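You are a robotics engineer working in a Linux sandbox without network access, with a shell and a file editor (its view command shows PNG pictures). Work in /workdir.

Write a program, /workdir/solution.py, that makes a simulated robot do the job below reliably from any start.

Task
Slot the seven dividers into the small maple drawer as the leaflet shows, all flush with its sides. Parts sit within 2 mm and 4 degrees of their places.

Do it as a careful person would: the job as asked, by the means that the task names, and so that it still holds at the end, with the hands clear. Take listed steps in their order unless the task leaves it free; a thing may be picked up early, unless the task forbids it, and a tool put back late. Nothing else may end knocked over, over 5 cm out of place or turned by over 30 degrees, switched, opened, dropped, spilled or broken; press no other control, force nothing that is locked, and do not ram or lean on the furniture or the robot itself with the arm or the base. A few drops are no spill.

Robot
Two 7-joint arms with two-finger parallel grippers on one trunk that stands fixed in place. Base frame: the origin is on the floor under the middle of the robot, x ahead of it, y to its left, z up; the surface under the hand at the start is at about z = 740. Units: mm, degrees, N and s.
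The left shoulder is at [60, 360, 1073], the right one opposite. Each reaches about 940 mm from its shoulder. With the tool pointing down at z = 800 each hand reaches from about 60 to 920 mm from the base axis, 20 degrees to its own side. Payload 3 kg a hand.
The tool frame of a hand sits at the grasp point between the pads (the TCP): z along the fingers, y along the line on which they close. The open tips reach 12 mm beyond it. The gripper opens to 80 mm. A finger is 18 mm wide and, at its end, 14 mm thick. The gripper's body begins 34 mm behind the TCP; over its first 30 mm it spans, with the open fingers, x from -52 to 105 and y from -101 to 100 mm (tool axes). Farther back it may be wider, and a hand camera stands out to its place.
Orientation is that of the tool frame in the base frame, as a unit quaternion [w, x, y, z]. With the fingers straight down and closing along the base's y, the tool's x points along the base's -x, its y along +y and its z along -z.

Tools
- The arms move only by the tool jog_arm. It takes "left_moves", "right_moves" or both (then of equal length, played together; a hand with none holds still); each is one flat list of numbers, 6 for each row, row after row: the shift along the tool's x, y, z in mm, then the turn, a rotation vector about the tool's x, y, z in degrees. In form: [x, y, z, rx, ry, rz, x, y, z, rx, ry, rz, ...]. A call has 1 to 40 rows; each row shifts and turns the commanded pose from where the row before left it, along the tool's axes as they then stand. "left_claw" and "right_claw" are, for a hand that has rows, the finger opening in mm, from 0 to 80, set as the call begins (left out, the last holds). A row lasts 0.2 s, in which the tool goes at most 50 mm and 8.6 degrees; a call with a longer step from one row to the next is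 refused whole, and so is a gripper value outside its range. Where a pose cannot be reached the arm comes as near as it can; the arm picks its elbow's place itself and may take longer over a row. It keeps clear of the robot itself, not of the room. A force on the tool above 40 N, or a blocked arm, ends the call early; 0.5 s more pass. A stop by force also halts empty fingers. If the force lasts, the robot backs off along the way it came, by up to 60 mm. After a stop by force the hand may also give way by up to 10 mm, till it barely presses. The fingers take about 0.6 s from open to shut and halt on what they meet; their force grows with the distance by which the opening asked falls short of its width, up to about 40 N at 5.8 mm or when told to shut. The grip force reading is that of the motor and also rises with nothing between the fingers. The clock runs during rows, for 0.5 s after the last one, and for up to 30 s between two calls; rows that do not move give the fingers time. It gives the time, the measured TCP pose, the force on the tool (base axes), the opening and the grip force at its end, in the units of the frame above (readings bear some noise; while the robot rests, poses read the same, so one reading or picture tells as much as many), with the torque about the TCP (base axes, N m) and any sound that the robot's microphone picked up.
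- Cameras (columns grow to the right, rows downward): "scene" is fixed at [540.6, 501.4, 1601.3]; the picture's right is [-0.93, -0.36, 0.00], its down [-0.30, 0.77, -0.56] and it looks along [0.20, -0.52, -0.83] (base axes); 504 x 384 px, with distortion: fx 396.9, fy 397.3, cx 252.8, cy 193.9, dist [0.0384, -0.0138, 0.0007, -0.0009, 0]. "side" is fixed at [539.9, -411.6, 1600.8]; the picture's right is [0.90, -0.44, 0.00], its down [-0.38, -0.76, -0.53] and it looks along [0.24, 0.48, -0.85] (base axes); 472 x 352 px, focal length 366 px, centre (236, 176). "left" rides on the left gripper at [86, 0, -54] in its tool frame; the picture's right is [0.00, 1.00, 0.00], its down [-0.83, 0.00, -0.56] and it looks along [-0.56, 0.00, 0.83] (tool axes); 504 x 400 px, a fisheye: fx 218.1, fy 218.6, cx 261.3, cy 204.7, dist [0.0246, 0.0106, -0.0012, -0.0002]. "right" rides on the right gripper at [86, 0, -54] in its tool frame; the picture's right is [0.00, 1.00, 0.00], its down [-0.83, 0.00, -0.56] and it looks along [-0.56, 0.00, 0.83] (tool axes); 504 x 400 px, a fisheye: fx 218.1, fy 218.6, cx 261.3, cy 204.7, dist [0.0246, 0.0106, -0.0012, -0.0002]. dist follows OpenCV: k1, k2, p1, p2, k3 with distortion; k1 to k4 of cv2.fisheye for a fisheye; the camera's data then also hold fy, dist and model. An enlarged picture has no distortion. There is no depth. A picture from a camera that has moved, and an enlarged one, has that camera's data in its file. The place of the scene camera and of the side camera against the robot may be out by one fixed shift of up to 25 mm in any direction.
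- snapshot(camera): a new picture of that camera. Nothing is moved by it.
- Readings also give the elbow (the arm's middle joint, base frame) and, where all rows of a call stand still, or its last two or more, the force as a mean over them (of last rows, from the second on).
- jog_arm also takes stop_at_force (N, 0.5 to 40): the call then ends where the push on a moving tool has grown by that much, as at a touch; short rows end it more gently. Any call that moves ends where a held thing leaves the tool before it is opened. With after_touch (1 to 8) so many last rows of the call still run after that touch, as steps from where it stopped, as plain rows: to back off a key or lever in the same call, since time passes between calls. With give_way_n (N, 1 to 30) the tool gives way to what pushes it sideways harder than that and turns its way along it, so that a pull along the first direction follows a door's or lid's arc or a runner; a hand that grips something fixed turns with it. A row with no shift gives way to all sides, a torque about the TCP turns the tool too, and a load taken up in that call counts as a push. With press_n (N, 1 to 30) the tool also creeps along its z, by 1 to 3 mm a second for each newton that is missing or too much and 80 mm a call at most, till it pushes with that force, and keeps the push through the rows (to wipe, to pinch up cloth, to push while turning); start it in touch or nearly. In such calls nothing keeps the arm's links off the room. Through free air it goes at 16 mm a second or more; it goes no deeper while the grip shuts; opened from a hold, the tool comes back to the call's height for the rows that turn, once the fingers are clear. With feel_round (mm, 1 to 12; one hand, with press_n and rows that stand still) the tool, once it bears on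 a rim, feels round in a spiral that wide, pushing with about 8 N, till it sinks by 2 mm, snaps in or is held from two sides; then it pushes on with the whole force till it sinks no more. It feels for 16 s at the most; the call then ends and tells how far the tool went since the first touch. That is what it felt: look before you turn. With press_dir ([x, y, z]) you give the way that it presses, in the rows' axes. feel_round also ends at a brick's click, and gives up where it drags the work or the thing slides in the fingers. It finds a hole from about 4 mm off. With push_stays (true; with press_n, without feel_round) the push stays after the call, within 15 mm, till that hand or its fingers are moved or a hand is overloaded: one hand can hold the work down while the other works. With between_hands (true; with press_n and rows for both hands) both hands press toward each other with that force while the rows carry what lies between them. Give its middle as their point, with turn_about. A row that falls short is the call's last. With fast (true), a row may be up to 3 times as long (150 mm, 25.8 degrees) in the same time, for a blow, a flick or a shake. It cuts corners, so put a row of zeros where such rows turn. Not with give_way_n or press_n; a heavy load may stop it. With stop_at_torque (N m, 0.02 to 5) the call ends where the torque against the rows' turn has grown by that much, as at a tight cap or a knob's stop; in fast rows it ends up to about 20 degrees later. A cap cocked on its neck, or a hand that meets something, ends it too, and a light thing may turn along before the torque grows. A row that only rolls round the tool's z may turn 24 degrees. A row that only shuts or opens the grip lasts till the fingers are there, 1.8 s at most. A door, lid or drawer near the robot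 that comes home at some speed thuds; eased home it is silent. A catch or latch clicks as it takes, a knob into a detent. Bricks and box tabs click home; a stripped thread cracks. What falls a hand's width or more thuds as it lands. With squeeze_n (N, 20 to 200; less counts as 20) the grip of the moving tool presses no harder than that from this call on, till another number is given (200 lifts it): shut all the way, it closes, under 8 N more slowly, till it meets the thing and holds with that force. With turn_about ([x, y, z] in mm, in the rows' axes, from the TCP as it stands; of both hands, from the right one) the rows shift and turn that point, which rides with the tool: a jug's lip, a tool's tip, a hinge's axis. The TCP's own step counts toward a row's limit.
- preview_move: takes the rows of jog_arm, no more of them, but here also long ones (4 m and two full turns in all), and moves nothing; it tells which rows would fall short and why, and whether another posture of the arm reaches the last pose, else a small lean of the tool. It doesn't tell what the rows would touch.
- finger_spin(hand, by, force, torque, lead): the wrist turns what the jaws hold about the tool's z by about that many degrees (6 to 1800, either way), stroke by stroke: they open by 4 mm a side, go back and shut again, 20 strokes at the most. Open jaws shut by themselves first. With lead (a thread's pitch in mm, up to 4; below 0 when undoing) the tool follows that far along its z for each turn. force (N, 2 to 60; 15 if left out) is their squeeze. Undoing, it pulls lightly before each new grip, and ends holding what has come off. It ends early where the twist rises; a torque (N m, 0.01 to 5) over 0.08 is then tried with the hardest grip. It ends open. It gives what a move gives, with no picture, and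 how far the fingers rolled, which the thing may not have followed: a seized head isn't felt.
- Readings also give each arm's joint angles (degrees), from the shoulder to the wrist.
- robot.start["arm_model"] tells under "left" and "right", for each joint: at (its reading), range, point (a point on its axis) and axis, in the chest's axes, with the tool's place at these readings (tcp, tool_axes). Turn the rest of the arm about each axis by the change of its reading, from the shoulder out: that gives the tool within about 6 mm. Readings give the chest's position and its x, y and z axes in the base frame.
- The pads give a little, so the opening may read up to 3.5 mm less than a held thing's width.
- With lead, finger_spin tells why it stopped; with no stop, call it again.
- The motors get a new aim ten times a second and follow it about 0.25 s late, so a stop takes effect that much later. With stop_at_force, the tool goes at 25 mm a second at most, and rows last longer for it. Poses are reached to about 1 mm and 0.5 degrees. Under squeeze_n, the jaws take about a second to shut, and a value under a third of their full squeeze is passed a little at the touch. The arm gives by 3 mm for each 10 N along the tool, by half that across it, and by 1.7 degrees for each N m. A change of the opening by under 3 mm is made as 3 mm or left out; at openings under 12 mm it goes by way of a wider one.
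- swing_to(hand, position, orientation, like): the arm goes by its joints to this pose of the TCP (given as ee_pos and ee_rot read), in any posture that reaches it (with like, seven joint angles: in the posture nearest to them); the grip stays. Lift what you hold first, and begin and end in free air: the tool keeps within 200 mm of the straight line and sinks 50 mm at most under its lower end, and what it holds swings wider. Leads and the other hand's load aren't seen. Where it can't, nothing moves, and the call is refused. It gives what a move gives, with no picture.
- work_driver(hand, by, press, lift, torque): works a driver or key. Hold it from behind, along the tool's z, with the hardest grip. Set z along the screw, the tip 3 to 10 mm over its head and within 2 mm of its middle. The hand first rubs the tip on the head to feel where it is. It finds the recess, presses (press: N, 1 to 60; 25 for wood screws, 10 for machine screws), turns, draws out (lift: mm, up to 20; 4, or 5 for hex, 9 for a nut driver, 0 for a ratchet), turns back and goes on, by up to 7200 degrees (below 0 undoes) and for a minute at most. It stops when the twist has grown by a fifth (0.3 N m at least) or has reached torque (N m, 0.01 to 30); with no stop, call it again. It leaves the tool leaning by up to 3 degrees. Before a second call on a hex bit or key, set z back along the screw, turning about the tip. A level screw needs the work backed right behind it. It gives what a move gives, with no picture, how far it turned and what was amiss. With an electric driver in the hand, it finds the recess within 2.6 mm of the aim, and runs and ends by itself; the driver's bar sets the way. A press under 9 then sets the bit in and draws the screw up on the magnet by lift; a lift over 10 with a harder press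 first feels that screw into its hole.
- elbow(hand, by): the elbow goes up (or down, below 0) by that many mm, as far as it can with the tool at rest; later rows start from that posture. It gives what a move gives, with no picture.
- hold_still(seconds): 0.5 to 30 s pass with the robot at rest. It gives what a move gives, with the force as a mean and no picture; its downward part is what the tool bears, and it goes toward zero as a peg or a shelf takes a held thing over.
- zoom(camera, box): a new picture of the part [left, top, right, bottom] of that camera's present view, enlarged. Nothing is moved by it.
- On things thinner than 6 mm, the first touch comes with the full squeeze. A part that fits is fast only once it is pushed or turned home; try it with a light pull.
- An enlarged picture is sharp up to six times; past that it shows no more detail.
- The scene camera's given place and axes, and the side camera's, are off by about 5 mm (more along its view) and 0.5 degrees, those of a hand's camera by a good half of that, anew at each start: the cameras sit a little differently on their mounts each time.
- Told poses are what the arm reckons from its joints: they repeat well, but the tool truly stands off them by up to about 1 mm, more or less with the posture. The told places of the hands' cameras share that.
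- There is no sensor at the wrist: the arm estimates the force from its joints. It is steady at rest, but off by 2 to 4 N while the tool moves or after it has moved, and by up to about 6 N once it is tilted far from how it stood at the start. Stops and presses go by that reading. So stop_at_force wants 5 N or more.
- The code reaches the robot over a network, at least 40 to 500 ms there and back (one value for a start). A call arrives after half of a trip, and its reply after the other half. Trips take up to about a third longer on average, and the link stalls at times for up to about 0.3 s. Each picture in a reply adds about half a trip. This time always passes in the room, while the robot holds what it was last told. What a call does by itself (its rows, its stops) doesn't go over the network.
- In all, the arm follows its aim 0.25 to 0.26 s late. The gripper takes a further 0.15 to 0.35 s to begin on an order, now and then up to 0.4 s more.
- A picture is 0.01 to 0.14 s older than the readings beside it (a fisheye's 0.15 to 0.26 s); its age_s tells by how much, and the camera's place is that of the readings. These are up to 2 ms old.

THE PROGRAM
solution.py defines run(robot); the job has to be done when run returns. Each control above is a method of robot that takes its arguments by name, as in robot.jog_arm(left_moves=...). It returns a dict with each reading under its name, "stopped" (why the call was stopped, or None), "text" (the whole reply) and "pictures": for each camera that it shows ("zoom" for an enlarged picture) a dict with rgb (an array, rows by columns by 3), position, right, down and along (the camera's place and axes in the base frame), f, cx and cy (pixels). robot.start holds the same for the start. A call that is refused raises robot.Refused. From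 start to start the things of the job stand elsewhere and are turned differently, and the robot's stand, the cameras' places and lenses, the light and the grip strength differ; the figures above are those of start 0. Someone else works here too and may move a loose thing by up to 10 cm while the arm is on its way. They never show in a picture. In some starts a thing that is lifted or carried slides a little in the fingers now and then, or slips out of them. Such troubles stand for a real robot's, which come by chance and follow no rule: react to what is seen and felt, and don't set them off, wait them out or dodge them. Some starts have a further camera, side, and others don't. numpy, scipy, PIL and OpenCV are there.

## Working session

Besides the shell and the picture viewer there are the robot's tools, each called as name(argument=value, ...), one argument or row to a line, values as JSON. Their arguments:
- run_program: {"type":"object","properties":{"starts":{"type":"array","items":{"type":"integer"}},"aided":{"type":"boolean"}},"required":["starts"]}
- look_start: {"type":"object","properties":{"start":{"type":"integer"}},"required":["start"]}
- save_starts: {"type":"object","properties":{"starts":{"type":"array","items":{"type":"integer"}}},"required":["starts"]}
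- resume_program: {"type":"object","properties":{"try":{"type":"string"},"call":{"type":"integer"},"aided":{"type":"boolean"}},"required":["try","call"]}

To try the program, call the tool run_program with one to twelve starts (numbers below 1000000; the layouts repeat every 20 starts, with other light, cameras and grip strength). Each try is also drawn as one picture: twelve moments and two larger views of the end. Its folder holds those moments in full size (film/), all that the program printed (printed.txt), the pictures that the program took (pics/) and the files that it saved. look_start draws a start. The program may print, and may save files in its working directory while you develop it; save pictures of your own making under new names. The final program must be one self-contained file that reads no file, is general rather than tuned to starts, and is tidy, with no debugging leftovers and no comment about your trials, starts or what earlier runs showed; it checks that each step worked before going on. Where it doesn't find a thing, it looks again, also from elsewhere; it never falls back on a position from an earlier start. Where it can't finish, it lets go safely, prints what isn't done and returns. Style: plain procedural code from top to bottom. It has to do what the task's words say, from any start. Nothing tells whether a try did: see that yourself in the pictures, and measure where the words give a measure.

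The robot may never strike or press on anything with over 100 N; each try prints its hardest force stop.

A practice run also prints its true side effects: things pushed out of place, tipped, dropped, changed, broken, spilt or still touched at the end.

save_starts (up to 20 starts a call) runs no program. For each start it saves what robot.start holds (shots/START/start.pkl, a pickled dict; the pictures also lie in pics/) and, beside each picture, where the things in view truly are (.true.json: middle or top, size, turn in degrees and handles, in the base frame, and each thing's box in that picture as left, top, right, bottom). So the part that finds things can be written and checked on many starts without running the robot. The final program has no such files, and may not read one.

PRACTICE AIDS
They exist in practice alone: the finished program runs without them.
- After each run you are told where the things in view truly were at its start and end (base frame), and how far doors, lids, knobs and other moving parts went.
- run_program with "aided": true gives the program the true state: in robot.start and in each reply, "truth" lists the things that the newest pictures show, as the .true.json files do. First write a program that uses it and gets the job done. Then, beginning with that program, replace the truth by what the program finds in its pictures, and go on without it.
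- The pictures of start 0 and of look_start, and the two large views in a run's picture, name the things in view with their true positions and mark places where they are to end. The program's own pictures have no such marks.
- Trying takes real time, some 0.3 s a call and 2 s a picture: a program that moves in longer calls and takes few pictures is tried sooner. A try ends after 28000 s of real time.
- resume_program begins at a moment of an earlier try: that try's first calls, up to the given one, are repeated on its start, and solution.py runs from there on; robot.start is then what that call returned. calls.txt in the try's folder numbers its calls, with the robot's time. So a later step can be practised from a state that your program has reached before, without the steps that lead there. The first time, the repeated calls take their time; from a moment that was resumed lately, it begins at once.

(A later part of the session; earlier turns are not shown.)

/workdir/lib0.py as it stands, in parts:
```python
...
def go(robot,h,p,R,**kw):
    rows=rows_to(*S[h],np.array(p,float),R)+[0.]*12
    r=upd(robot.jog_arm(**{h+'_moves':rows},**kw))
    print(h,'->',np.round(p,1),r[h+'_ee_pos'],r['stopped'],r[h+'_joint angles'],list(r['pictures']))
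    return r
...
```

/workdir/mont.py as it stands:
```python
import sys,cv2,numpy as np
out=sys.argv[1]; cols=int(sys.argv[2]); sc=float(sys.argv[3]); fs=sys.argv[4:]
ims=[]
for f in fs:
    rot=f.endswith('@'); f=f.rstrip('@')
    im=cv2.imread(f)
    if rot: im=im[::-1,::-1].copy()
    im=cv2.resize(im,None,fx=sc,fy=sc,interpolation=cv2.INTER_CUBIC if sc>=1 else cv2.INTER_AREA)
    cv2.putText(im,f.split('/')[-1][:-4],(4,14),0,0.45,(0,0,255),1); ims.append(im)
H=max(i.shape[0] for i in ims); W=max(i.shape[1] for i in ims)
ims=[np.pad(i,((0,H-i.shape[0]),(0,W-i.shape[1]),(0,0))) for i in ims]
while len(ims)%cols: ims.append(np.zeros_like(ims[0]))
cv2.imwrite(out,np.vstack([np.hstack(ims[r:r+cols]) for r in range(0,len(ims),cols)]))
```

View /workdir/tmp/a.png

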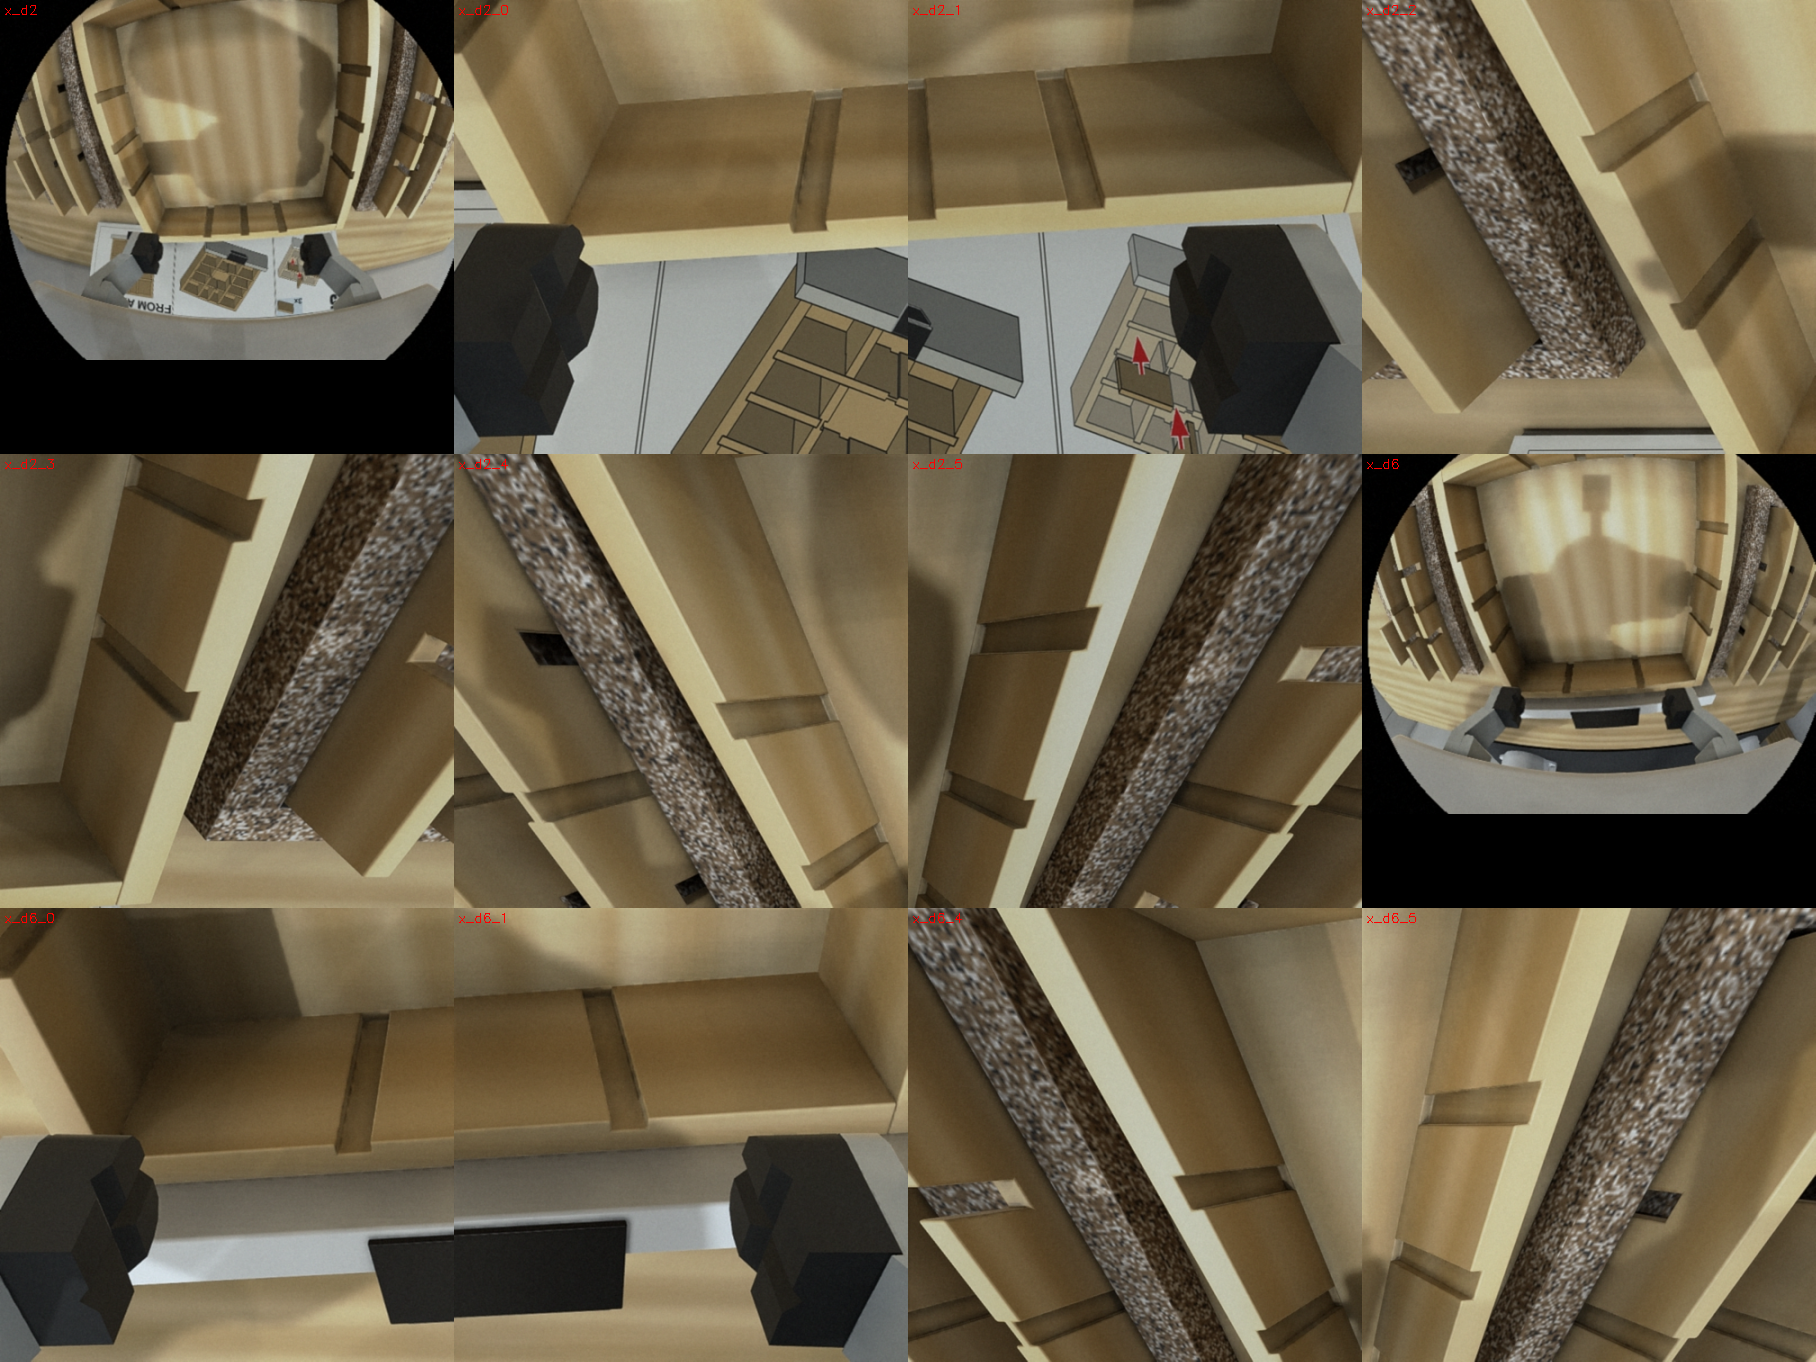

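```bash
cd /workdir; cat > geo.py <<'EOF'
import numpy as np, cv2, pickle, glob, itertools
from scipy.spatial.transform import Rotation as Rot
from scipy.ndimage import map_coordinates
from scipy.optimize import least_squares
def T(p=(0,0,0),rv=(0,0,0)):
    M=np.eye(4); M[:3,:3]=Rot.from_rotvec(rv,degrees=True).as_matrix(); M[:3,3]=p; return M
def ap(M,X): return X@M[:3,:3].T+M[:3,3]
def inv(M): return np.linalg.inv(M)
def campose(p):
    M=np.eye(4); M[:3,:3]=Rot.from_matrix(np.c_[p['right'],p['down'],p['along']]).as_matrix(); M[:3,3]=p['position']; return M
def proj(p,V):
    x,y,z=V[...,0],V[...,1],V[...,2]
    if p.get('model')=='fisheye':
        r=np.hypot(x,y)+1e-9; th=np.arctan2(r,z); k=p['dist']; t2=th*th
        s=th*(1+t2*(k[0]+t2*(k[1]+t2*(k[2]+t2*k[3]))))/r
        a,b=x*s,y*s
    else:
        z=np.maximum(z,1e-3); a,b=x/z,y/z
        if 'dist' in p:
            k=p['dist']; r2=np.minimum(a*a+b*b,2); s=1+r2*(k[0]+r2*(k[1]+r2*k[4]))
            a,b=a*s+2*k[2]*a*b+k[3]*(r2+2*a*a),b*s+k[2]*(r2+2*b*b)+2*k[3]*a*b
    return np.stack([p['cx']+p['f']*a,p['cy']+p.get('fy',p['f'])*b],-1)
def solid(add,cut=()):
    add=np.array(add,float).reshape(-1,3,2); cut=np.array(cut,float).reshape(-1,3,2)
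    al=np.concatenate([add,cut]); g=[np.unique(np.round(al[:,k],6)) for k in range(3)]
    c=np.stack(np.meshgrid(*[(a[1:]+a[:-1])/2 for a in g],indexing='ij'),-1)
    ins=lambda B: ((c[...,None,:]>B[:,:,0])&(c[...,None,:]<B[:,:,1])).all(-1).any(-1)
    F=ins(add)&~ins(cut); P=np.pad(F,1)
    edges=[]
    for k in range(3):
        a,b=(k+1)%3,(k+2)%3; Q=P.transpose(a,b,k).astype(int)
        n=Q[1:,1:]+Q[:-1,1:]+Q[1:,:-1]+Q[:-1,:-1]; code=(Q[1:,1:]+2*Q[:-1,1:]+4*Q[1:,:-1]+8*Q[:-1,:-1])*(n%2)
        for i,j in zip(*np.nonzero(code.any(-1))):
            l=code[i,j]; br=np.nonzero(np.diff(l))[0]
            for s,e in zip(br[:-1],br[1:]):
                if l[s+1]:
                    E=np.zeros((2,3)); E[:,a]=g[a][i]; E[:,b]=g[b][j]; E[:,k]=g[k][s],g[k][e]; edges.append((E,n[i,j,s+1]))
    boxes=[]; F=F.copy()
    for i,j,k in zip(*np.nonzero(F)):
        if not F[i,j,k]: continue
        I,J,K=i+1,j+1,k+1
        while K<F.shape[2] and F[i,j,K]: K+=1
        while J<F.shape[1] and F[i,J,k:K].all(): J+=1
        while I<F.shape[0] and F[I,j:J,k:K].all(): I+=1
        F[i:I,j:J,k:K]=False; boxes.append([[g[0][i],g[0][I]],[g[1][j],g[1][J]],[g[2][k],g[2][K]]])
    return np.array([e[0] for e in edges]),np.array([e[1] for e in edges]),np.array(boxes)
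def hidden(X,C,B,eps=0.15):
    d=C-X; d=np.where(abs(d)<1e-9,1e-9,d)
    t0=(B[None,:,:,0]+eps-X[:,None])/d[:,None]; t1=(B[None,:,:,1]-eps-X[:,None])/d[:,None]
    lo=np.minimum(t0,t1).max(-1); hi=np.maximum(t0,t1).min(-1)
    return ((hi>np.maximum(lo,0))&(lo<1)).any(-1)
def grip_boxes(w):
    h=w/2
    return np.array([[[-12,12],[h-1,h+18],[-14,14]],[[-12,12],[-h-18,-h+1],[-14,14]],[[-14,14],[h+2,h+30],[-45,-10]],[[-14,14],[-h-30,-h-2],[-45,-10]],[[-30,22],[-105,105],[-110,-34]]],float)
def find_edges(p,U,Tn,rng,half=3):
    if 'g' not in p:
        p['g']=np.log(cv2.GaussianBlur(p['rgb'].astype(np.float32),(0,0),0.7)+12)
    N=np.c_[-Tn[:,1],Tn[:,0]]; s=np.arange(-rng-1,rng+1.01,0.5); t=np.arange(-half,half+1)
    P=U[:,None,None]+s[None,:,None,None]*N[:,None,None]+t[None,None,:,None]*Tn[:,None,None]
    sh=P.shape[:3]; P=P.reshape(len(U),-1,2).astype(np.float32)
    I=cv2.remap(p['g'],P[...,0],P[...,1],cv2.INTER_CUBIC).reshape(*sh,3).mean(2)
    G=np.linalg.norm(I[:,2:]-I[:,:-2],axis=-1); s=s[1:-1]
    pk=(G[:,1:-1]>=G[:,2:])&(G[:,1:-1]>G[:,:-2])
    sc=G[:,1:-1]*pk*np.exp(-0.5*(s[1:-1]/rng)**2); i=sc.argmax(1)+1; r=np.arange(len(U))
    a,b,c=G[r,i-1],G[r,i],G[r,i+1]
    off=s[i]+0.25*(a-c)/np.minimum(a-2*b+c,-1e-9)
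    return U+off[:,None]*N,N,sc.max(1)
EOF
cat > fitgeo.py <<'EOF'
from geo import *
import sys
names='xf xb yi yo xof xob H fl yl xc gw gd pt pw ph'.split()
p0=dict(xf=119,xb=119,yi=113,yo=125,xof=131,xob=131,H=67,fl=12,yl=45.5,xc=51.5,gw=5,gd=5,pt=16,pw=140,ph=82)
def model(v):
    globals().update(dict(zip(names,v)))
    add=[[[-xof,xob],[-yo,yo],[0,H]],[[-xof-pt,-xof],[-pw,pw],[0,ph]]]
    cut=[[[-xf,xb],[-yi,yi],[fl,H]]]+[[[x-gw,x+gw],[-yi-gd,yi+gd],[fl,H]] for x in(-xc,0,xc)]+[[[-xf-gd,xb+gd],[y-gw,y+gw],[fl,H]] for y in(-yl,yl)]+[[[0,xb+gd],[-gw,gw],[fl,H]]]
    return solid(add,cut)
pics=[pickle.load(open(f,'rb')) for f in sorted(glob.glob('runs/004_start16/d*.pkl'))]
fn=sorted(glob.glob('runs/004_start16/d*.pkl'))
view=[int(f.split('/')[-1][1]) for f in fn]; vs=sorted(set(view))
v0=np.array([p0[n] for n in names],float)
E0,cv,B=model(v0); dE=np.array([(model(v0+0.01*np.eye(len(v0))[i])[0]-E0)/0.01 for i in range(len(v0))])
nv=len(v0)
x=np.zeros(nv+6+6+6*len(vs)+2); x[nv:nv+6]=[605.5,148.4,740,0,0,6]
def camT(x,k):
    p=pics[k]; j=nv+12+6*vs.index(view[k])
    return inv(campose(p)@T(x[nv+6:nv+9],x[nv+9:nv+12])@T(x[j:j+3],x[j+3:j+6]))@T(x[nv:nv+3],x[nv+3:nv+6])
for it,rng in enumerate([6,5,4,3,2,1.5,1.0,0.8,0.8]):
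    E,cv,B=model(v0+x[:nv]*0); E=E0+np.tensordot(x[:nv],dE,1); B=model(v0+x[:nv])[2]
    obs=[]
    for k,p in enumerate(pics):
        if it>2 and 'model' in p and '-raw' not in sys.argv: continue
        L=np.linalg.norm(E[:,1]-E[:,0],axis=1); idx=[];fr=[]
        for e,l in enumerate(L):
            if l<3 or E[e,:,2].max()<1: continue
            n=max(1,int(l/(2.5 if l<12 else 5))); idx+=[e]*n; fr+=list((np.arange(n)+1)/(n+1))
        idx=np.array(idx); fr=np.array(fr)[:,None]; X=E[idx,0]*(1-fr)+E[idx,1]*fr; D=(E[idx,1]-E[idx,0])/L[idx,None]
        M=camT(x,k); C=inv(M)[:3,3]; U=proj(p,ap(M,X)); Tn=proj(p,ap(M,X+D))-U; sc=np.linalg.norm(Tn,axis=1); Tn/=sc[:,None]
        tool=np.eye(4); tool[:3,3],tool[:3,:3]=p['tool']; W=inv(tool)@T(x[nv:nv+3],x[nv+3:nv+6])
        h,w=p['rgb'].shape[:2]
        ok=(U[:,0]>8)&(U[:,0]<w-8)&(U[:,1]>8)&(U[:,1]<h-8)&~hidden(X,C,B)&~hidden(ap(W,X),ap(W,C),grip_boxes(80))&(ap(M,X)[:,2]>40)
        if it<3: ok&=X[:,2]>H-1
        ppm=p['f']/np.linalg.norm(X-C,axis=1)
        Q,N,s=find_edges(p,U[ok],Tn[ok],max(2,round(rng*np.median(ppm[ok]))),2)
        g=s>0.03
        obs.append((k,idx[ok][g],fr[ok][g],Q[g],N[g],ppm[ok][g],s[g]))
    def res(x):
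        E=E0+np.tensordot(x[:nv],dE,1); out=[]
        for k,idx,fr,Q,N,ppm,s in obs:
            X=E[idx,0]*(1-fr)+E[idx,1]*fr; U=proj(pics[k],ap(camT(x,k),X))+x[-2:]
            out.append(((U-Q)*N).sum(1)/ppm*np.minimum(1,s/0.1))
        sg=0.15
        pri=np.r_[x[:nv]/5,(x[nv+2]-740)/0.01,x[nv+3:nv+5]/0.01,x[nv+6:nv+9]/3,x[nv+9:nv+12]/0.3,(x[nv+12:-2].reshape(-1,6)/[.3,.3,.3,.05,.05,.05]).ravel(),x[-2:]/0.5]
        return np.r_[np.concatenate(out),pri*sg*3]
    x=least_squares(res,x,loss='soft_l1' if it<4 else 'cauchy',f_scale=max(0.15,rng/5),x_scale='jac',max_nfev=15).x
    r=res(x); print(it,len(r),np.median(abs(r)).round(3),dict(zip(names,(v0+x[:nv]).round(2).tolist())))
print('pose',x[nv:nv+6].round(2),'mount',x[nv+6:nv+12].round(2),'pix',x[-2:].round(2)); print(x[nv+12:-2].reshape(-1,6).round(2))
for k,idx,fr,Q,N,ppm,s in obs:
    im=cv2.resize(pics[k]['rgb'][:,:,::-1],None,fx=2,fy=2,interpolation=cv2.INTER_CUBIC); E=E0+np.tensordot(x[:nv],dE,1)
    U=proj(pics[k],ap(camT(x,k),E[idx,0]*(1-fr)+E[idx,1]*fr))+x[-2:]
    for u,q in zip(U,Q): cv2.circle(im,tuple((2*u+1).astype(int)),1,(0,0,255),-1); cv2.circle(im,tuple((2*q+1).astype(int)),1,(255,0,0),-1)
    cv2.imwrite('tmp/o_'+fn[k].split('/')[-1][:-4]+'.png',im)
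EOF
time python3 fitgeo.py; python3 mont.py tmp/a.png 3 0.6 tmp/o_d2_[013].png tmp/o_d6_[014].png
```

```text
0 3710 1.104 {'xf': 116.59, 'xb': 117.65, 'yi': 111.44, 'yo': 122.98, 'xof': 128.4, 'xob': 129.12, 'H': 66.44, 'fl': 12.0, 'yl': 45.01, 'xc': 51.23, 'gw': 4.45, 'gd': 5.93, 'pt': 17.39, 'pw': 135.02, 'ph': 84.0}
1 3700 0.388 {'xf': 118.1, 'xb': 118.98, 'yi': 112.7, 'yo': 124.76, 'xof': 129.98, 'xob': 130.99, 'H': 64.33, 'fl': 12.0, 'yl': 44.7, 'xc': 50.78, 'gw': 4.58, 'gd': 4.31, 'pt': 18.44, 'pw': 137.15, 'ph': 82.55}
2 3627 0.231 {'xf': 118.86, 'xb': 119.07, 'yi': 113.18, 'yo': 125.21, 'xof': 130.81, 'xob': 131.2, 'H': 63.82, 'fl': 12.0, 'yl': 44.63, 'xc': 50.61, 'gw': 4.71, 'gd': 3.69, 'pt': 18.92, 'pw': 138.91, 'ph': 82.0}
3 4451 0.22 {'xf': 119.74, 'xb': 119.53, 'yi': 113.6, 'yo': 125.46, 'xof': 131.53, 'xob': 131.62, 'H': 64.04, 'fl': 9.74, 'yl': 45.02, 'xc': 50.69, 'gw': 4.85, 'gd': 3.61, 'pt': 19.35, 'pw': 138.48, 'ph': 81.89}
4 4381 0.132 {'xf': 118.8, 'xb': 118.8, 'yi': 112.85, 'yo': 124.69, 'xof': 130.69, 'xob': 130.68, 'H': 64.56, 'fl': 10.53, 'yl': 44.53, 'xc': 50.29, 'gw': 4.77, 'gd': 3.9, 'pt': 19.21, 'pw': 137.6, 'ph': 82.4}
5 4294 0.115 {'xf': 119.73, 'xb': 119.82, 'yi': 113.79, 'yo': 125.74, 'xof': 131.73, 'xob': 131.78, 'H': 64.11, 'fl': 9.63, 'yl': 44.87, 'xc': 50.69, 'gw': 4.81, 'gd': 3.97, 'pt': 19.36, 'pw': 138.69, 'ph': 82.15}
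6 4232 0.104 {'xf': 119.68, 'xb': 119.8, 'yi': 113.77, 'yo': 125.73, 'xof': 131.67, 'xob': 131.76, 'H': 63.92, 'fl': 9.46, 'yl': 44.82, 'xc': 50.67, 'gw': 4.83, 'gd': 3.98, 'pt': 19.3, 'pw': 138.62, 'ph': 82.04}
7 4199 0.101 {'xf': 119.67, 'xb': 119.79, 'yi': 113.77, 'yo': 125.73, 'xof': 131.64, 'xob': 131.74, 'H': 63.78, 'fl': 9.33, 'yl': 44.8, 'xc': 50.66, 'gw': 4.84, 'gd': 3.98, 'pt': 19.28, 'pw': 138.6, 'ph': 81.93}
8 4200 0.1 {'xf': 119.67, 'xb': 119.79, 'yi': 113.77, 'yo': 125.73, 'xof': 131.66, 'xob': 131.74, 'H': 63.78, 'fl': 9.33, 'yl': 44.79, 'xc': 50.66, 'gw': 4.84, 'gd': 3.98, 'pt': 19.29, 'pw': 138.61, 'ph': 81.93}
pose [603.61 148.43 740.     0.     0.     5.42] mount [ 2.11  2.4  -0.53  0.07 -0.   -0.01] pix [-0.13 -0.07]
[[-0.04 -0.04  0.    0.03  0.01  0.  ]
 [-0.03  0.05 -0.19 -0.02  0.   -0.03]
 [ 0.05  0.09  0.04  0.02 -0.05 -0.01]
 [ 1.71 -1.51  4.1   1.3  -1.74  0.35]
 [ 0.02 -0.07 -0.   -0.01 -0.01  0.01]]
real	0m30.369s
user	0m39.930s
sys	0m0.257s
```

View /workdir/tmp/a.png

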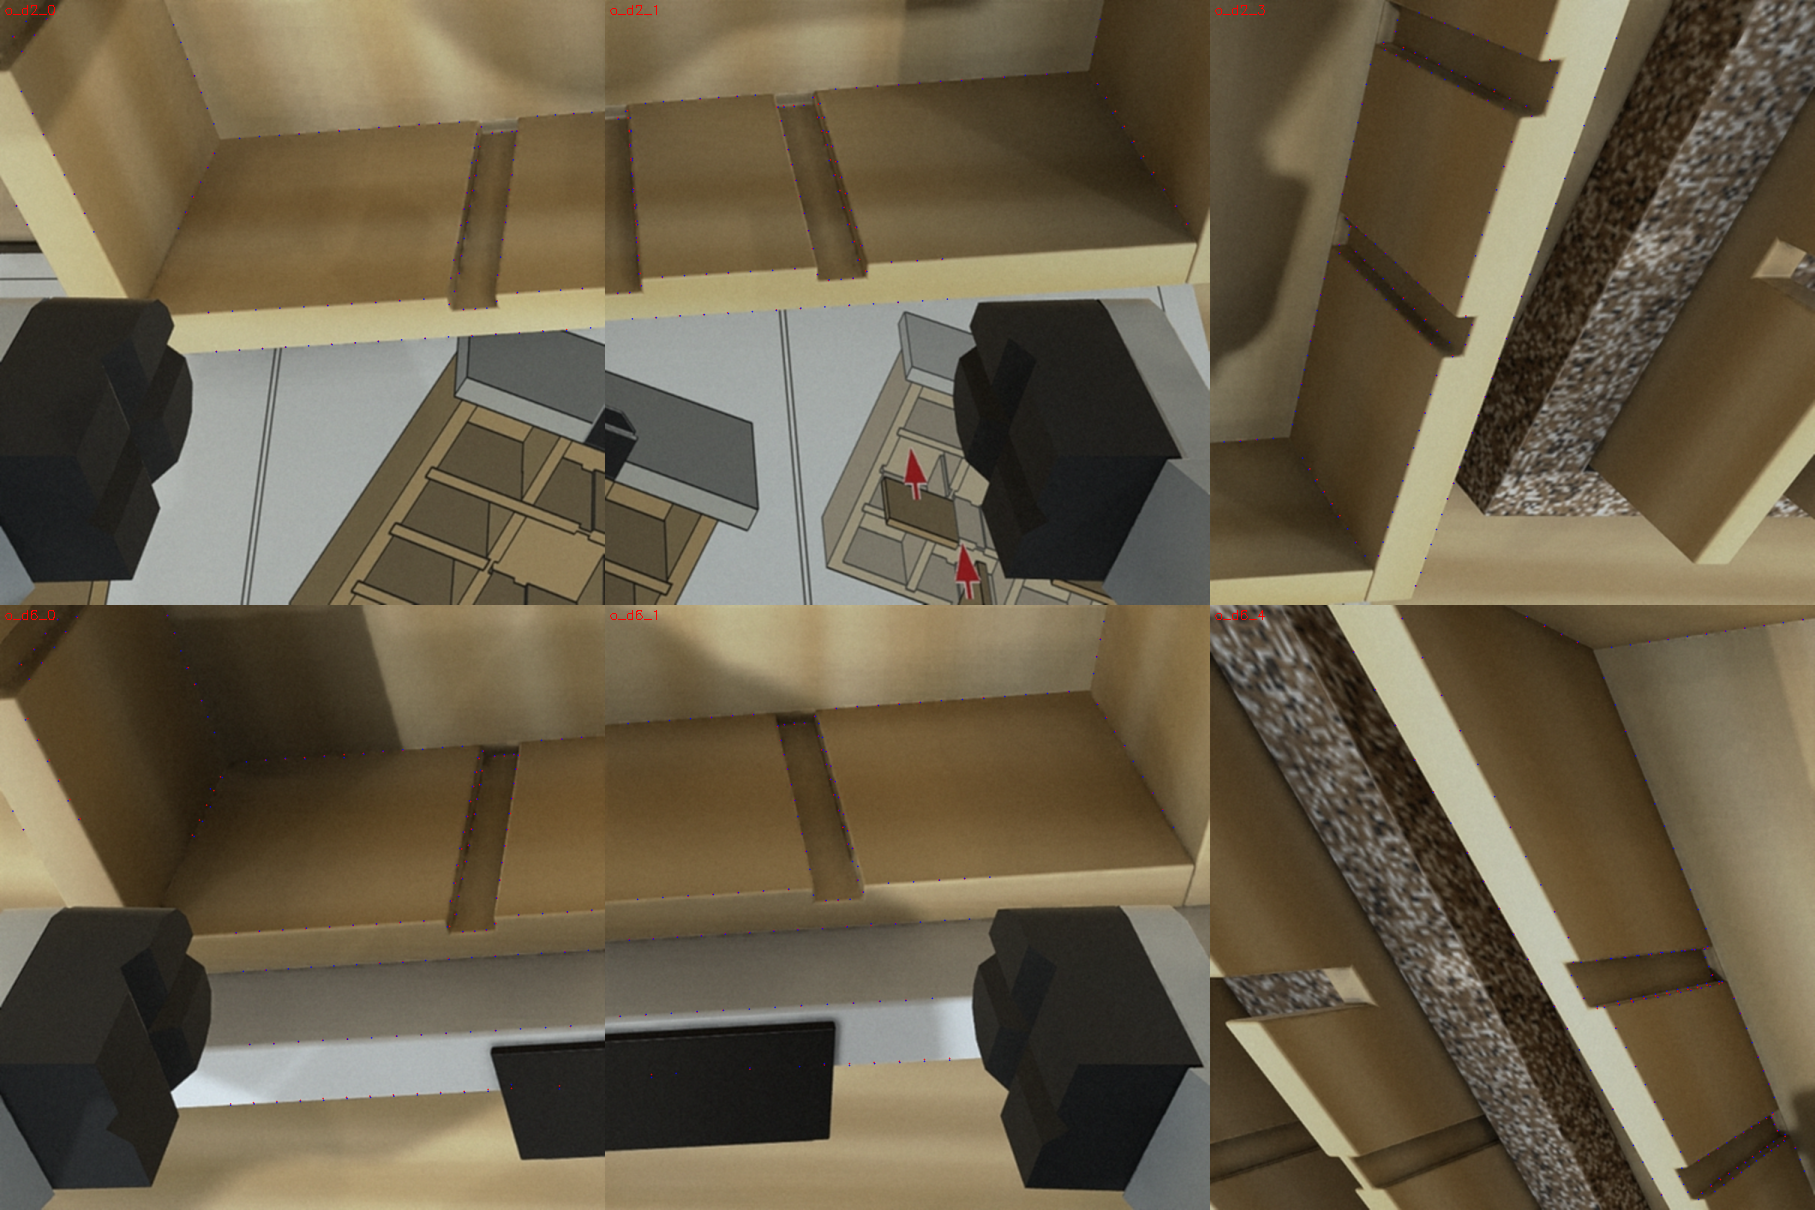

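```bash
cd /workdir; sed -i 's/^p0=dict.*/p0=dict(xf=120,xb=120,yi=114,yo=126,xof=132,xob=132,H=64,fl=9,yl=45,xc=51,gw=4.85,gd=4,pt=19,pw=140,ph=82)/; s/x\[nv:nv+6\]=\[605.5,148.4,740,0,0,6\]/x[nv:nv+12]=[603.6,148.4,740,0,0,5.42,2.1,2.4,-0.5,0,0,0]/; s/enumerate(\[6,5,4,3,2,1.5,1.0,0.8,0.8\])/enumerate([3,2,2,1.5,1.0,0.8,0.8])/' fitgeo.py; python3 fitgeo.py | tail -8
cat > fitdiv.py <<'EOF'
from geo import *
import sys
names='Lc Ll Ls t sc sl sw sd gw gd top1 top2 top3'.split()
p0=dict(Lc=117.5,Ll=123.5,Ls=35,t=4.5,sc=45,sl=51,sw=4.85,sd=27.5,gw=4.85,gd=3,top1=0,top2=0,top3=0)
def divider(kind,v):
    globals().update(dict(zip(names,v)))
    L={'up':Lc,'dn':Lc,'long':Ll,'short':Ls}[kind]
    add=[[[-L,L],[-t,t],[-55,0]]]; cut=[]
    if kind!='short':
        s=sl if kind=='long' else sc
        cut=[[[-gw,gw],[t-gd,t],[-55,0]],[[-gw,gw],[-t,gd-t],[-55,0]]]
        for x,up in ((-s,kind!='dn'),(s,kind=='up')): cut.append([[x-sw,x+sw],[-t,t],[-sd,0] if up else [-55,-55+sd-1e-3]])
    return solid(add,cut)
side=sys.argv[1]
fn=sorted(glob.glob(f'runs/003_start16/{side}b_*[0-9].pkl')); pics=[pickle.load(open(f,'rb')) for f in fn]
view=[f.split('_')[-1][0] for f in fn]; vs=sorted(set(view))
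if side=='l': parts=[('up',[595,360,801]),('long',[595,415,801]),('short',[535,470,801])]
else: parts=[('dn',[591,-56,801]),('long',[592,-111,801]),('short',[532,-166,801]),('short',[652,-165,801])]
v0=np.array([p0[n] for n in names],float); nv=len(v0)
M0=[divider(k,v0) for k,_ in parts]; dE=[np.array([(divider(k,v0+0.0001*np.eye(nv)[i])[0]-m[0])/0.0001 for i in range(nv)]) for (k,_),m in zip(parts,M0)]
npart=len(parts)
x=np.zeros(nv+6+6*npart+6*len(vs)); 
if side=='l': x[nv:nv+3]=2.1,2.4,-0.5
def objT(x,j): o=nv+6+6*j; return T(parts[j][1]+x[o:o+3],x[o+3:o+6])
def camT(x,k):
    j=nv+6+6*npart+6*vs.index(view[k]); return inv(campose(pics[k])@T(x[nv:nv+3],x[nv+3:nv+6])@T(x[j:j+3],x[j+3:j+6]))
for it,rng in enumerate([5,4,3,2,1.5,1.0,0.8,0.8]):
    obs=[]
    for k,p in enumerate(pics):
      for j in range(npart):
        E=M0[j][0]+np.tensordot(x[:nv],dE[j],1)
        L=np.linalg.norm(E[:,1]-E[:,0],axis=1); idx=[];fr=[]
        for e,l in enumerate(L):
            if l<2.5: continue
            n=max(1,int(l/(2 if l<12 else 4))); idx+=[e]*n; fr+=list((np.arange(n)+1)/(n+1))
        idx=np.array(idx); fr=np.array(fr)[:,None]; X=E[idx,0]*(1-fr)+E[idx,1]*fr; D=(E[idx,1]-E[idx,0])/L[idx,None]
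        M=camT(x,k)@objT(x,j); C=inv(M)[:3,3]; U=proj(p,ap(M,X)); Tn=proj(p,ap(M,X+D))-U; sc_=np.linalg.norm(Tn,axis=1); Tn/=sc_[:,None]
        ok=(U>8).all(1)&(U<496).all(1)&(X[:,2]>-38)
        for jj in range(npart):
            W=inv(objT(x,jj))@objT(x,j); ok&=~hidden(ap(W,X),ap(W,C),divider(parts[jj][0],v0+x[:nv])[2])
        tool=campose(p)@inv(np.array([[0,-.828,-.5605,86],[1,0,0,0],[0,-.5605,.828,-54],[0,0,0,1]])); W=inv(tool)@objT(x,j)
        ok&=~hidden(ap(W,X),ap(W,C),grip_boxes(80))
        if ok.sum()<3: continue
        ppm=p['f']/np.linalg.norm(X-C,axis=1)
        Q,N,s=find_edges(p,U[ok],Tn[ok],max(2,round(rng*np.median(ppm[ok]))),2); g=s>0.03
        obs.append((k,j,idx[ok][g],fr[ok][g],Q[g],N[g],ppm[ok][g],s[g]))
    def res(x):
        out=[]
        for k,j,idx,fr,Q,N,ppm,s in obs:
            E=M0[j][0]+np.tensordot(x[:nv],dE[j],1)
            X=E[idx,0]*(1-fr)+E[idx,1]*fr; U=proj(pics[k],ap(camT(x,k)@objT(x,j),X))
            out.append(((U-Q)*N).sum(1)/ppm*np.minimum(1,s/0.1))
        o=nv+6+6*npart
        pri=np.r_[x[:nv]/(5 if it>2 else 0.01),x[nv:nv+3]/3,x[nv+3:nv+6]/0.3,(x[nv+6:o].reshape(-1,6)/[1,1,.3,1,.1,.5]).ravel(),(x[o:].reshape(-1,6)/[.3,.3,.3,.05,.05,.05]).ravel()]
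        return np.r_[np.concatenate(out),pri*0.3]
    x=least_squares(res,x,loss='soft_l1' if it<4 else 'cauchy',f_scale=max(0.15,rng/5),x_scale='jac',max_nfev=12).x
    r=res(x)
print(it,len(r),np.median(abs(r)).round(3),dict(zip(names,(v0+x[:nv]).round(2).tolist())))
print(x[nv:].reshape(-1,6).round(2))
EOF
python3 fitdiv.py l; python3 fitdiv.py r
```

```text
5 4648 0.092 {'xf': 119.91, 'xb': 120.03, 'yi': 113.98, 'yo': 125.98, 'xof': 131.87, 'xob': 131.99, 'H': 63.21, 'fl': 8.66, 'yl': 44.83, 'xc': 50.77, 'gw': 4.84, 'gd': 4.01, 'pt': 19.41, 'pw': 138.79, 'ph': 81.47}
6 4641 0.093 {'xf': 119.91, 'xb': 120.02, 'yi': 113.97, 'yo': 125.97, 'xof': 131.86, 'xob': 131.98, 'H': 63.22, 'fl': 8.68, 'yl': 44.82, 'xc': 50.77, 'gw': 4.84, 'gd': 4.01, 'pt': 19.4, 'pw': 138.78, 'ph': 81.48}
pose [603.52 148.38 740.     0.     0.     5.43] mount [ 2.13  2.14 -0.54  0.06 -0.01 -0.02] pix [-0.13 -0.05]
[[-0.07 -0.   -0.    0.04  0.02 -0.  ]
 [-0.05 -0.01 -0.05 -0.01  0.   -0.04]
 [ 0.    0.06  0.17  0.03 -0.02 -0.01]
 [ 0.13 -0.05 -0.07 -0.   -0.01  0.02]
 [ 0.05  0.01  0.22 -0.    0.    0.01]]
7 1486 0.1 {'Lc': 117.28, 'Ll': 123.11, 'Ls': 35.03, 't': 4.41, 'sc': 44.89, 'sl': 50.98, 'sw': 4.9, 'sd': 28.04, 'gw': 4.61, 'gd': 2.98, 'top1': 0.0, 'top2': 0.0, 'top3': 0.0}
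[[ 2.27  2.49 -0.43  0.21  0.03 -0.13]
 [-0.69  0.7  -0.   -0.58 -0.04 -0.05]
 [-0.61  0.54  0.04 -0.55  0.   -0.11]
 [-0.48  0.27 -0.05  0.13 -0.02  0.01]
 [-0.03  0.   -0.07 -0.    0.   -0.  ]
 [ 0.04  0.01  0.06  0.   -0.   -0.  ]]
7 1401 0.063 {'Lc': 118.52, 'Ll': 124.15, 'Ls': 35.62, 't': 4.55, 'sc': 45.49, 'sl': 51.46, 'sw': 4.97, 'sd': 28.32, 'gw': 4.6, 'gd': 2.95, 'top1': 0.0, 'top2': 0.0, 'top3': -0.0}
[[-0.02  2.17 -1.16  0.8  -0.2   0.25]
 [ 0.66 -0.02  0.04  0.42  0.03  0.26]
 [-0.08  0.06  0.12 -0.16  0.01  0.24]
 [-0.53 -0.09 -0.07 -1.46 -0.   -0.01]
 [ 0.83 -0.63 -0.08 -0.05  0.    0.31]
 [-0.01  0.02 -0.07 -0.    0.    0.  ]
 [ 0.01 -0.02  0.06  0.01 -0.   -0.  ]]
```

```bash
cd /workdir; cat > truth.py <<'EOF'
import json,glob,numpy as np
def truth(s):
    th={}
    for f in glob.glob(f'/workdir/shots/{s%20}/pics/*.true.json'):
        for t in json.load(open(f))['things']: th[(t['name'],tuple(t['centre']))]=t
    th=sorted(th.values(),key=lambda t:(-t['centre'][1]))
    d=[t for t in th if 'maple' in t['name']][0]; a=np.radians(d['yaw']+90)
    c=np.array(d['centre'][:2])+21.5*np.array([np.cos(a),np.sin(a)])
    return c,a,[t for t in th if t['name'].endswith('divider')],th
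EOF
cat > reach.py <<'EOF'
from truth import *
import itertools,pickle,cv2
from geo import *
sh={'L':np.array([60,360]),'R':np.array([60,-360])}
for s in range(20):
    c,a,dv,th=truth(s); R=np.array([[np.cos(a),-np.sin(a)],[np.sin(a),np.cos(a)]])
    up=[t for t in dv if 'cross' in t['name'] and t['tilt']==0]; dn=[t for t in dv if 'cross' in t['name'] and t['tilt']==180]
    lg=[t for t in dv if 'long' in t['name']]; so=[t for t in dv if 'short' in t['name']]
    groups=[(up,[(51,0)]),(lg,[(0,45),(0,-45)]),(dn,[(-51,0)]),(so,[(0,82),(0,-82),(88,0)])]
    def worst(pull):
        w=0
        for ts,ps in groups:
            w=max(w,min(max(min(max(np.linalg.norm(np.array(t['centre'][:2])-sh[h])-35,np.linalg.norm(c-[pull,0]+R@p-sh[h])) for h in sh) for t,p in zip(ts,pp)) for pp in itertools.permutations(ps)))
        return w
    print(s,c.round(),round(np.degrees(a)),'worst',round(worst(0)),'pull for 790/770/750:',[next((p for p in range(0,300,5) if worst(p)<=L),None) for L in (790,770,750)])
ims=[]
for s in range(20):
    st=pickle.load(open(f'shots/{s}/start.pkl','rb')); p=st['pictures']['left']
    xs=np.arange(1100,200,-4.);ys=np.arange(800,-700,-4.)
    X=np.stack(np.meshgrid(xs,ys,[740.],indexing='ij'),-1)[:,:,0]
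    U=proj(p,ap(inv(campose(p)),X)).astype(np.float32); im=cv2.remap(p['rgb'],U[...,0],U[...,1],cv2.INTER_LINEAR)
    for x in (300,400,500): cv2.line(im,(0,(1100-x)//4),(40,(1100-x)//4),(255,0,0),1)
    cv2.putText(im,str(s),(5,20),0,0.6,(255,0,0),2); ims.append(im)
cv2.imwrite('tmp/a.png',np.vstack([np.hstack(ims[r*4:r*4+4]) for r in range(5)])[:,:,::-1])
EOF
python3 reach.py
```

```text
0 [821.  39.] 2 worst 907 pull for 790/770/750: [135, 160, None]
1 [608. -71.] -1 worst 698 pull for 790/770/750: [0, 0, 0]
2 [702. -29.] 0 worst 802 pull for 790/770/750: [15, 40, 60]
3 [755.  67.] -1 worst 839 pull for 790/770/750: [95, 120, 150]
4 [612. 138.] 4 worst 697 pull for 790/770/750: [0, 0, 0]
5 [719.  52.] 3 worst 807 pull for 790/770/750: [40, 65, 95]
6 [758.  88.] -4 worst 834 pull for 790/770/750: [120, 145, 175]
7 [702. 165.] -4 worst 776 pull for 790/770/750: [0, 10, 65]
8 [752. -62.] -87 worst 841 pull for 790/770/750: [65, 90, 115]
9 [709.  42.] -8 worst 819 pull for 790/770/750: [40, 65, 90]
10 [778.  58.] 0 worst 861 pull for 790/770/750: [110, 135, 160]
11 [711.  33.] 3 worst 807 pull for 790/770/750: [20, 45, 70]
12 [668.  84.] 184 worst 755 pull for 790/770/750: [0, 0, 60]
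13 [663. 119.] -1 worst 736 pull for 790/770/750: [0, 0, 0]
14 [815.  34.] 4 worst 902 pull for 790/770/750: [125, 145, None]
15 [612.  98.] -2 worst 710 pull for 790/770/750: [0, 0, 0]
16 [604. 148.] 6 worst 698 pull for 790/770/750: [0, 0, 0]
17 [760.  86.] -4 worst 837 pull for 790/770/750: [120, 150, 175]
18 [626. 115.] 1 worst 706 pull for 790/770/750: [0, 0, 0]
19 [624. -11.] 1 worst 741 pull for 790/770/750: [0, 0, 0]
```

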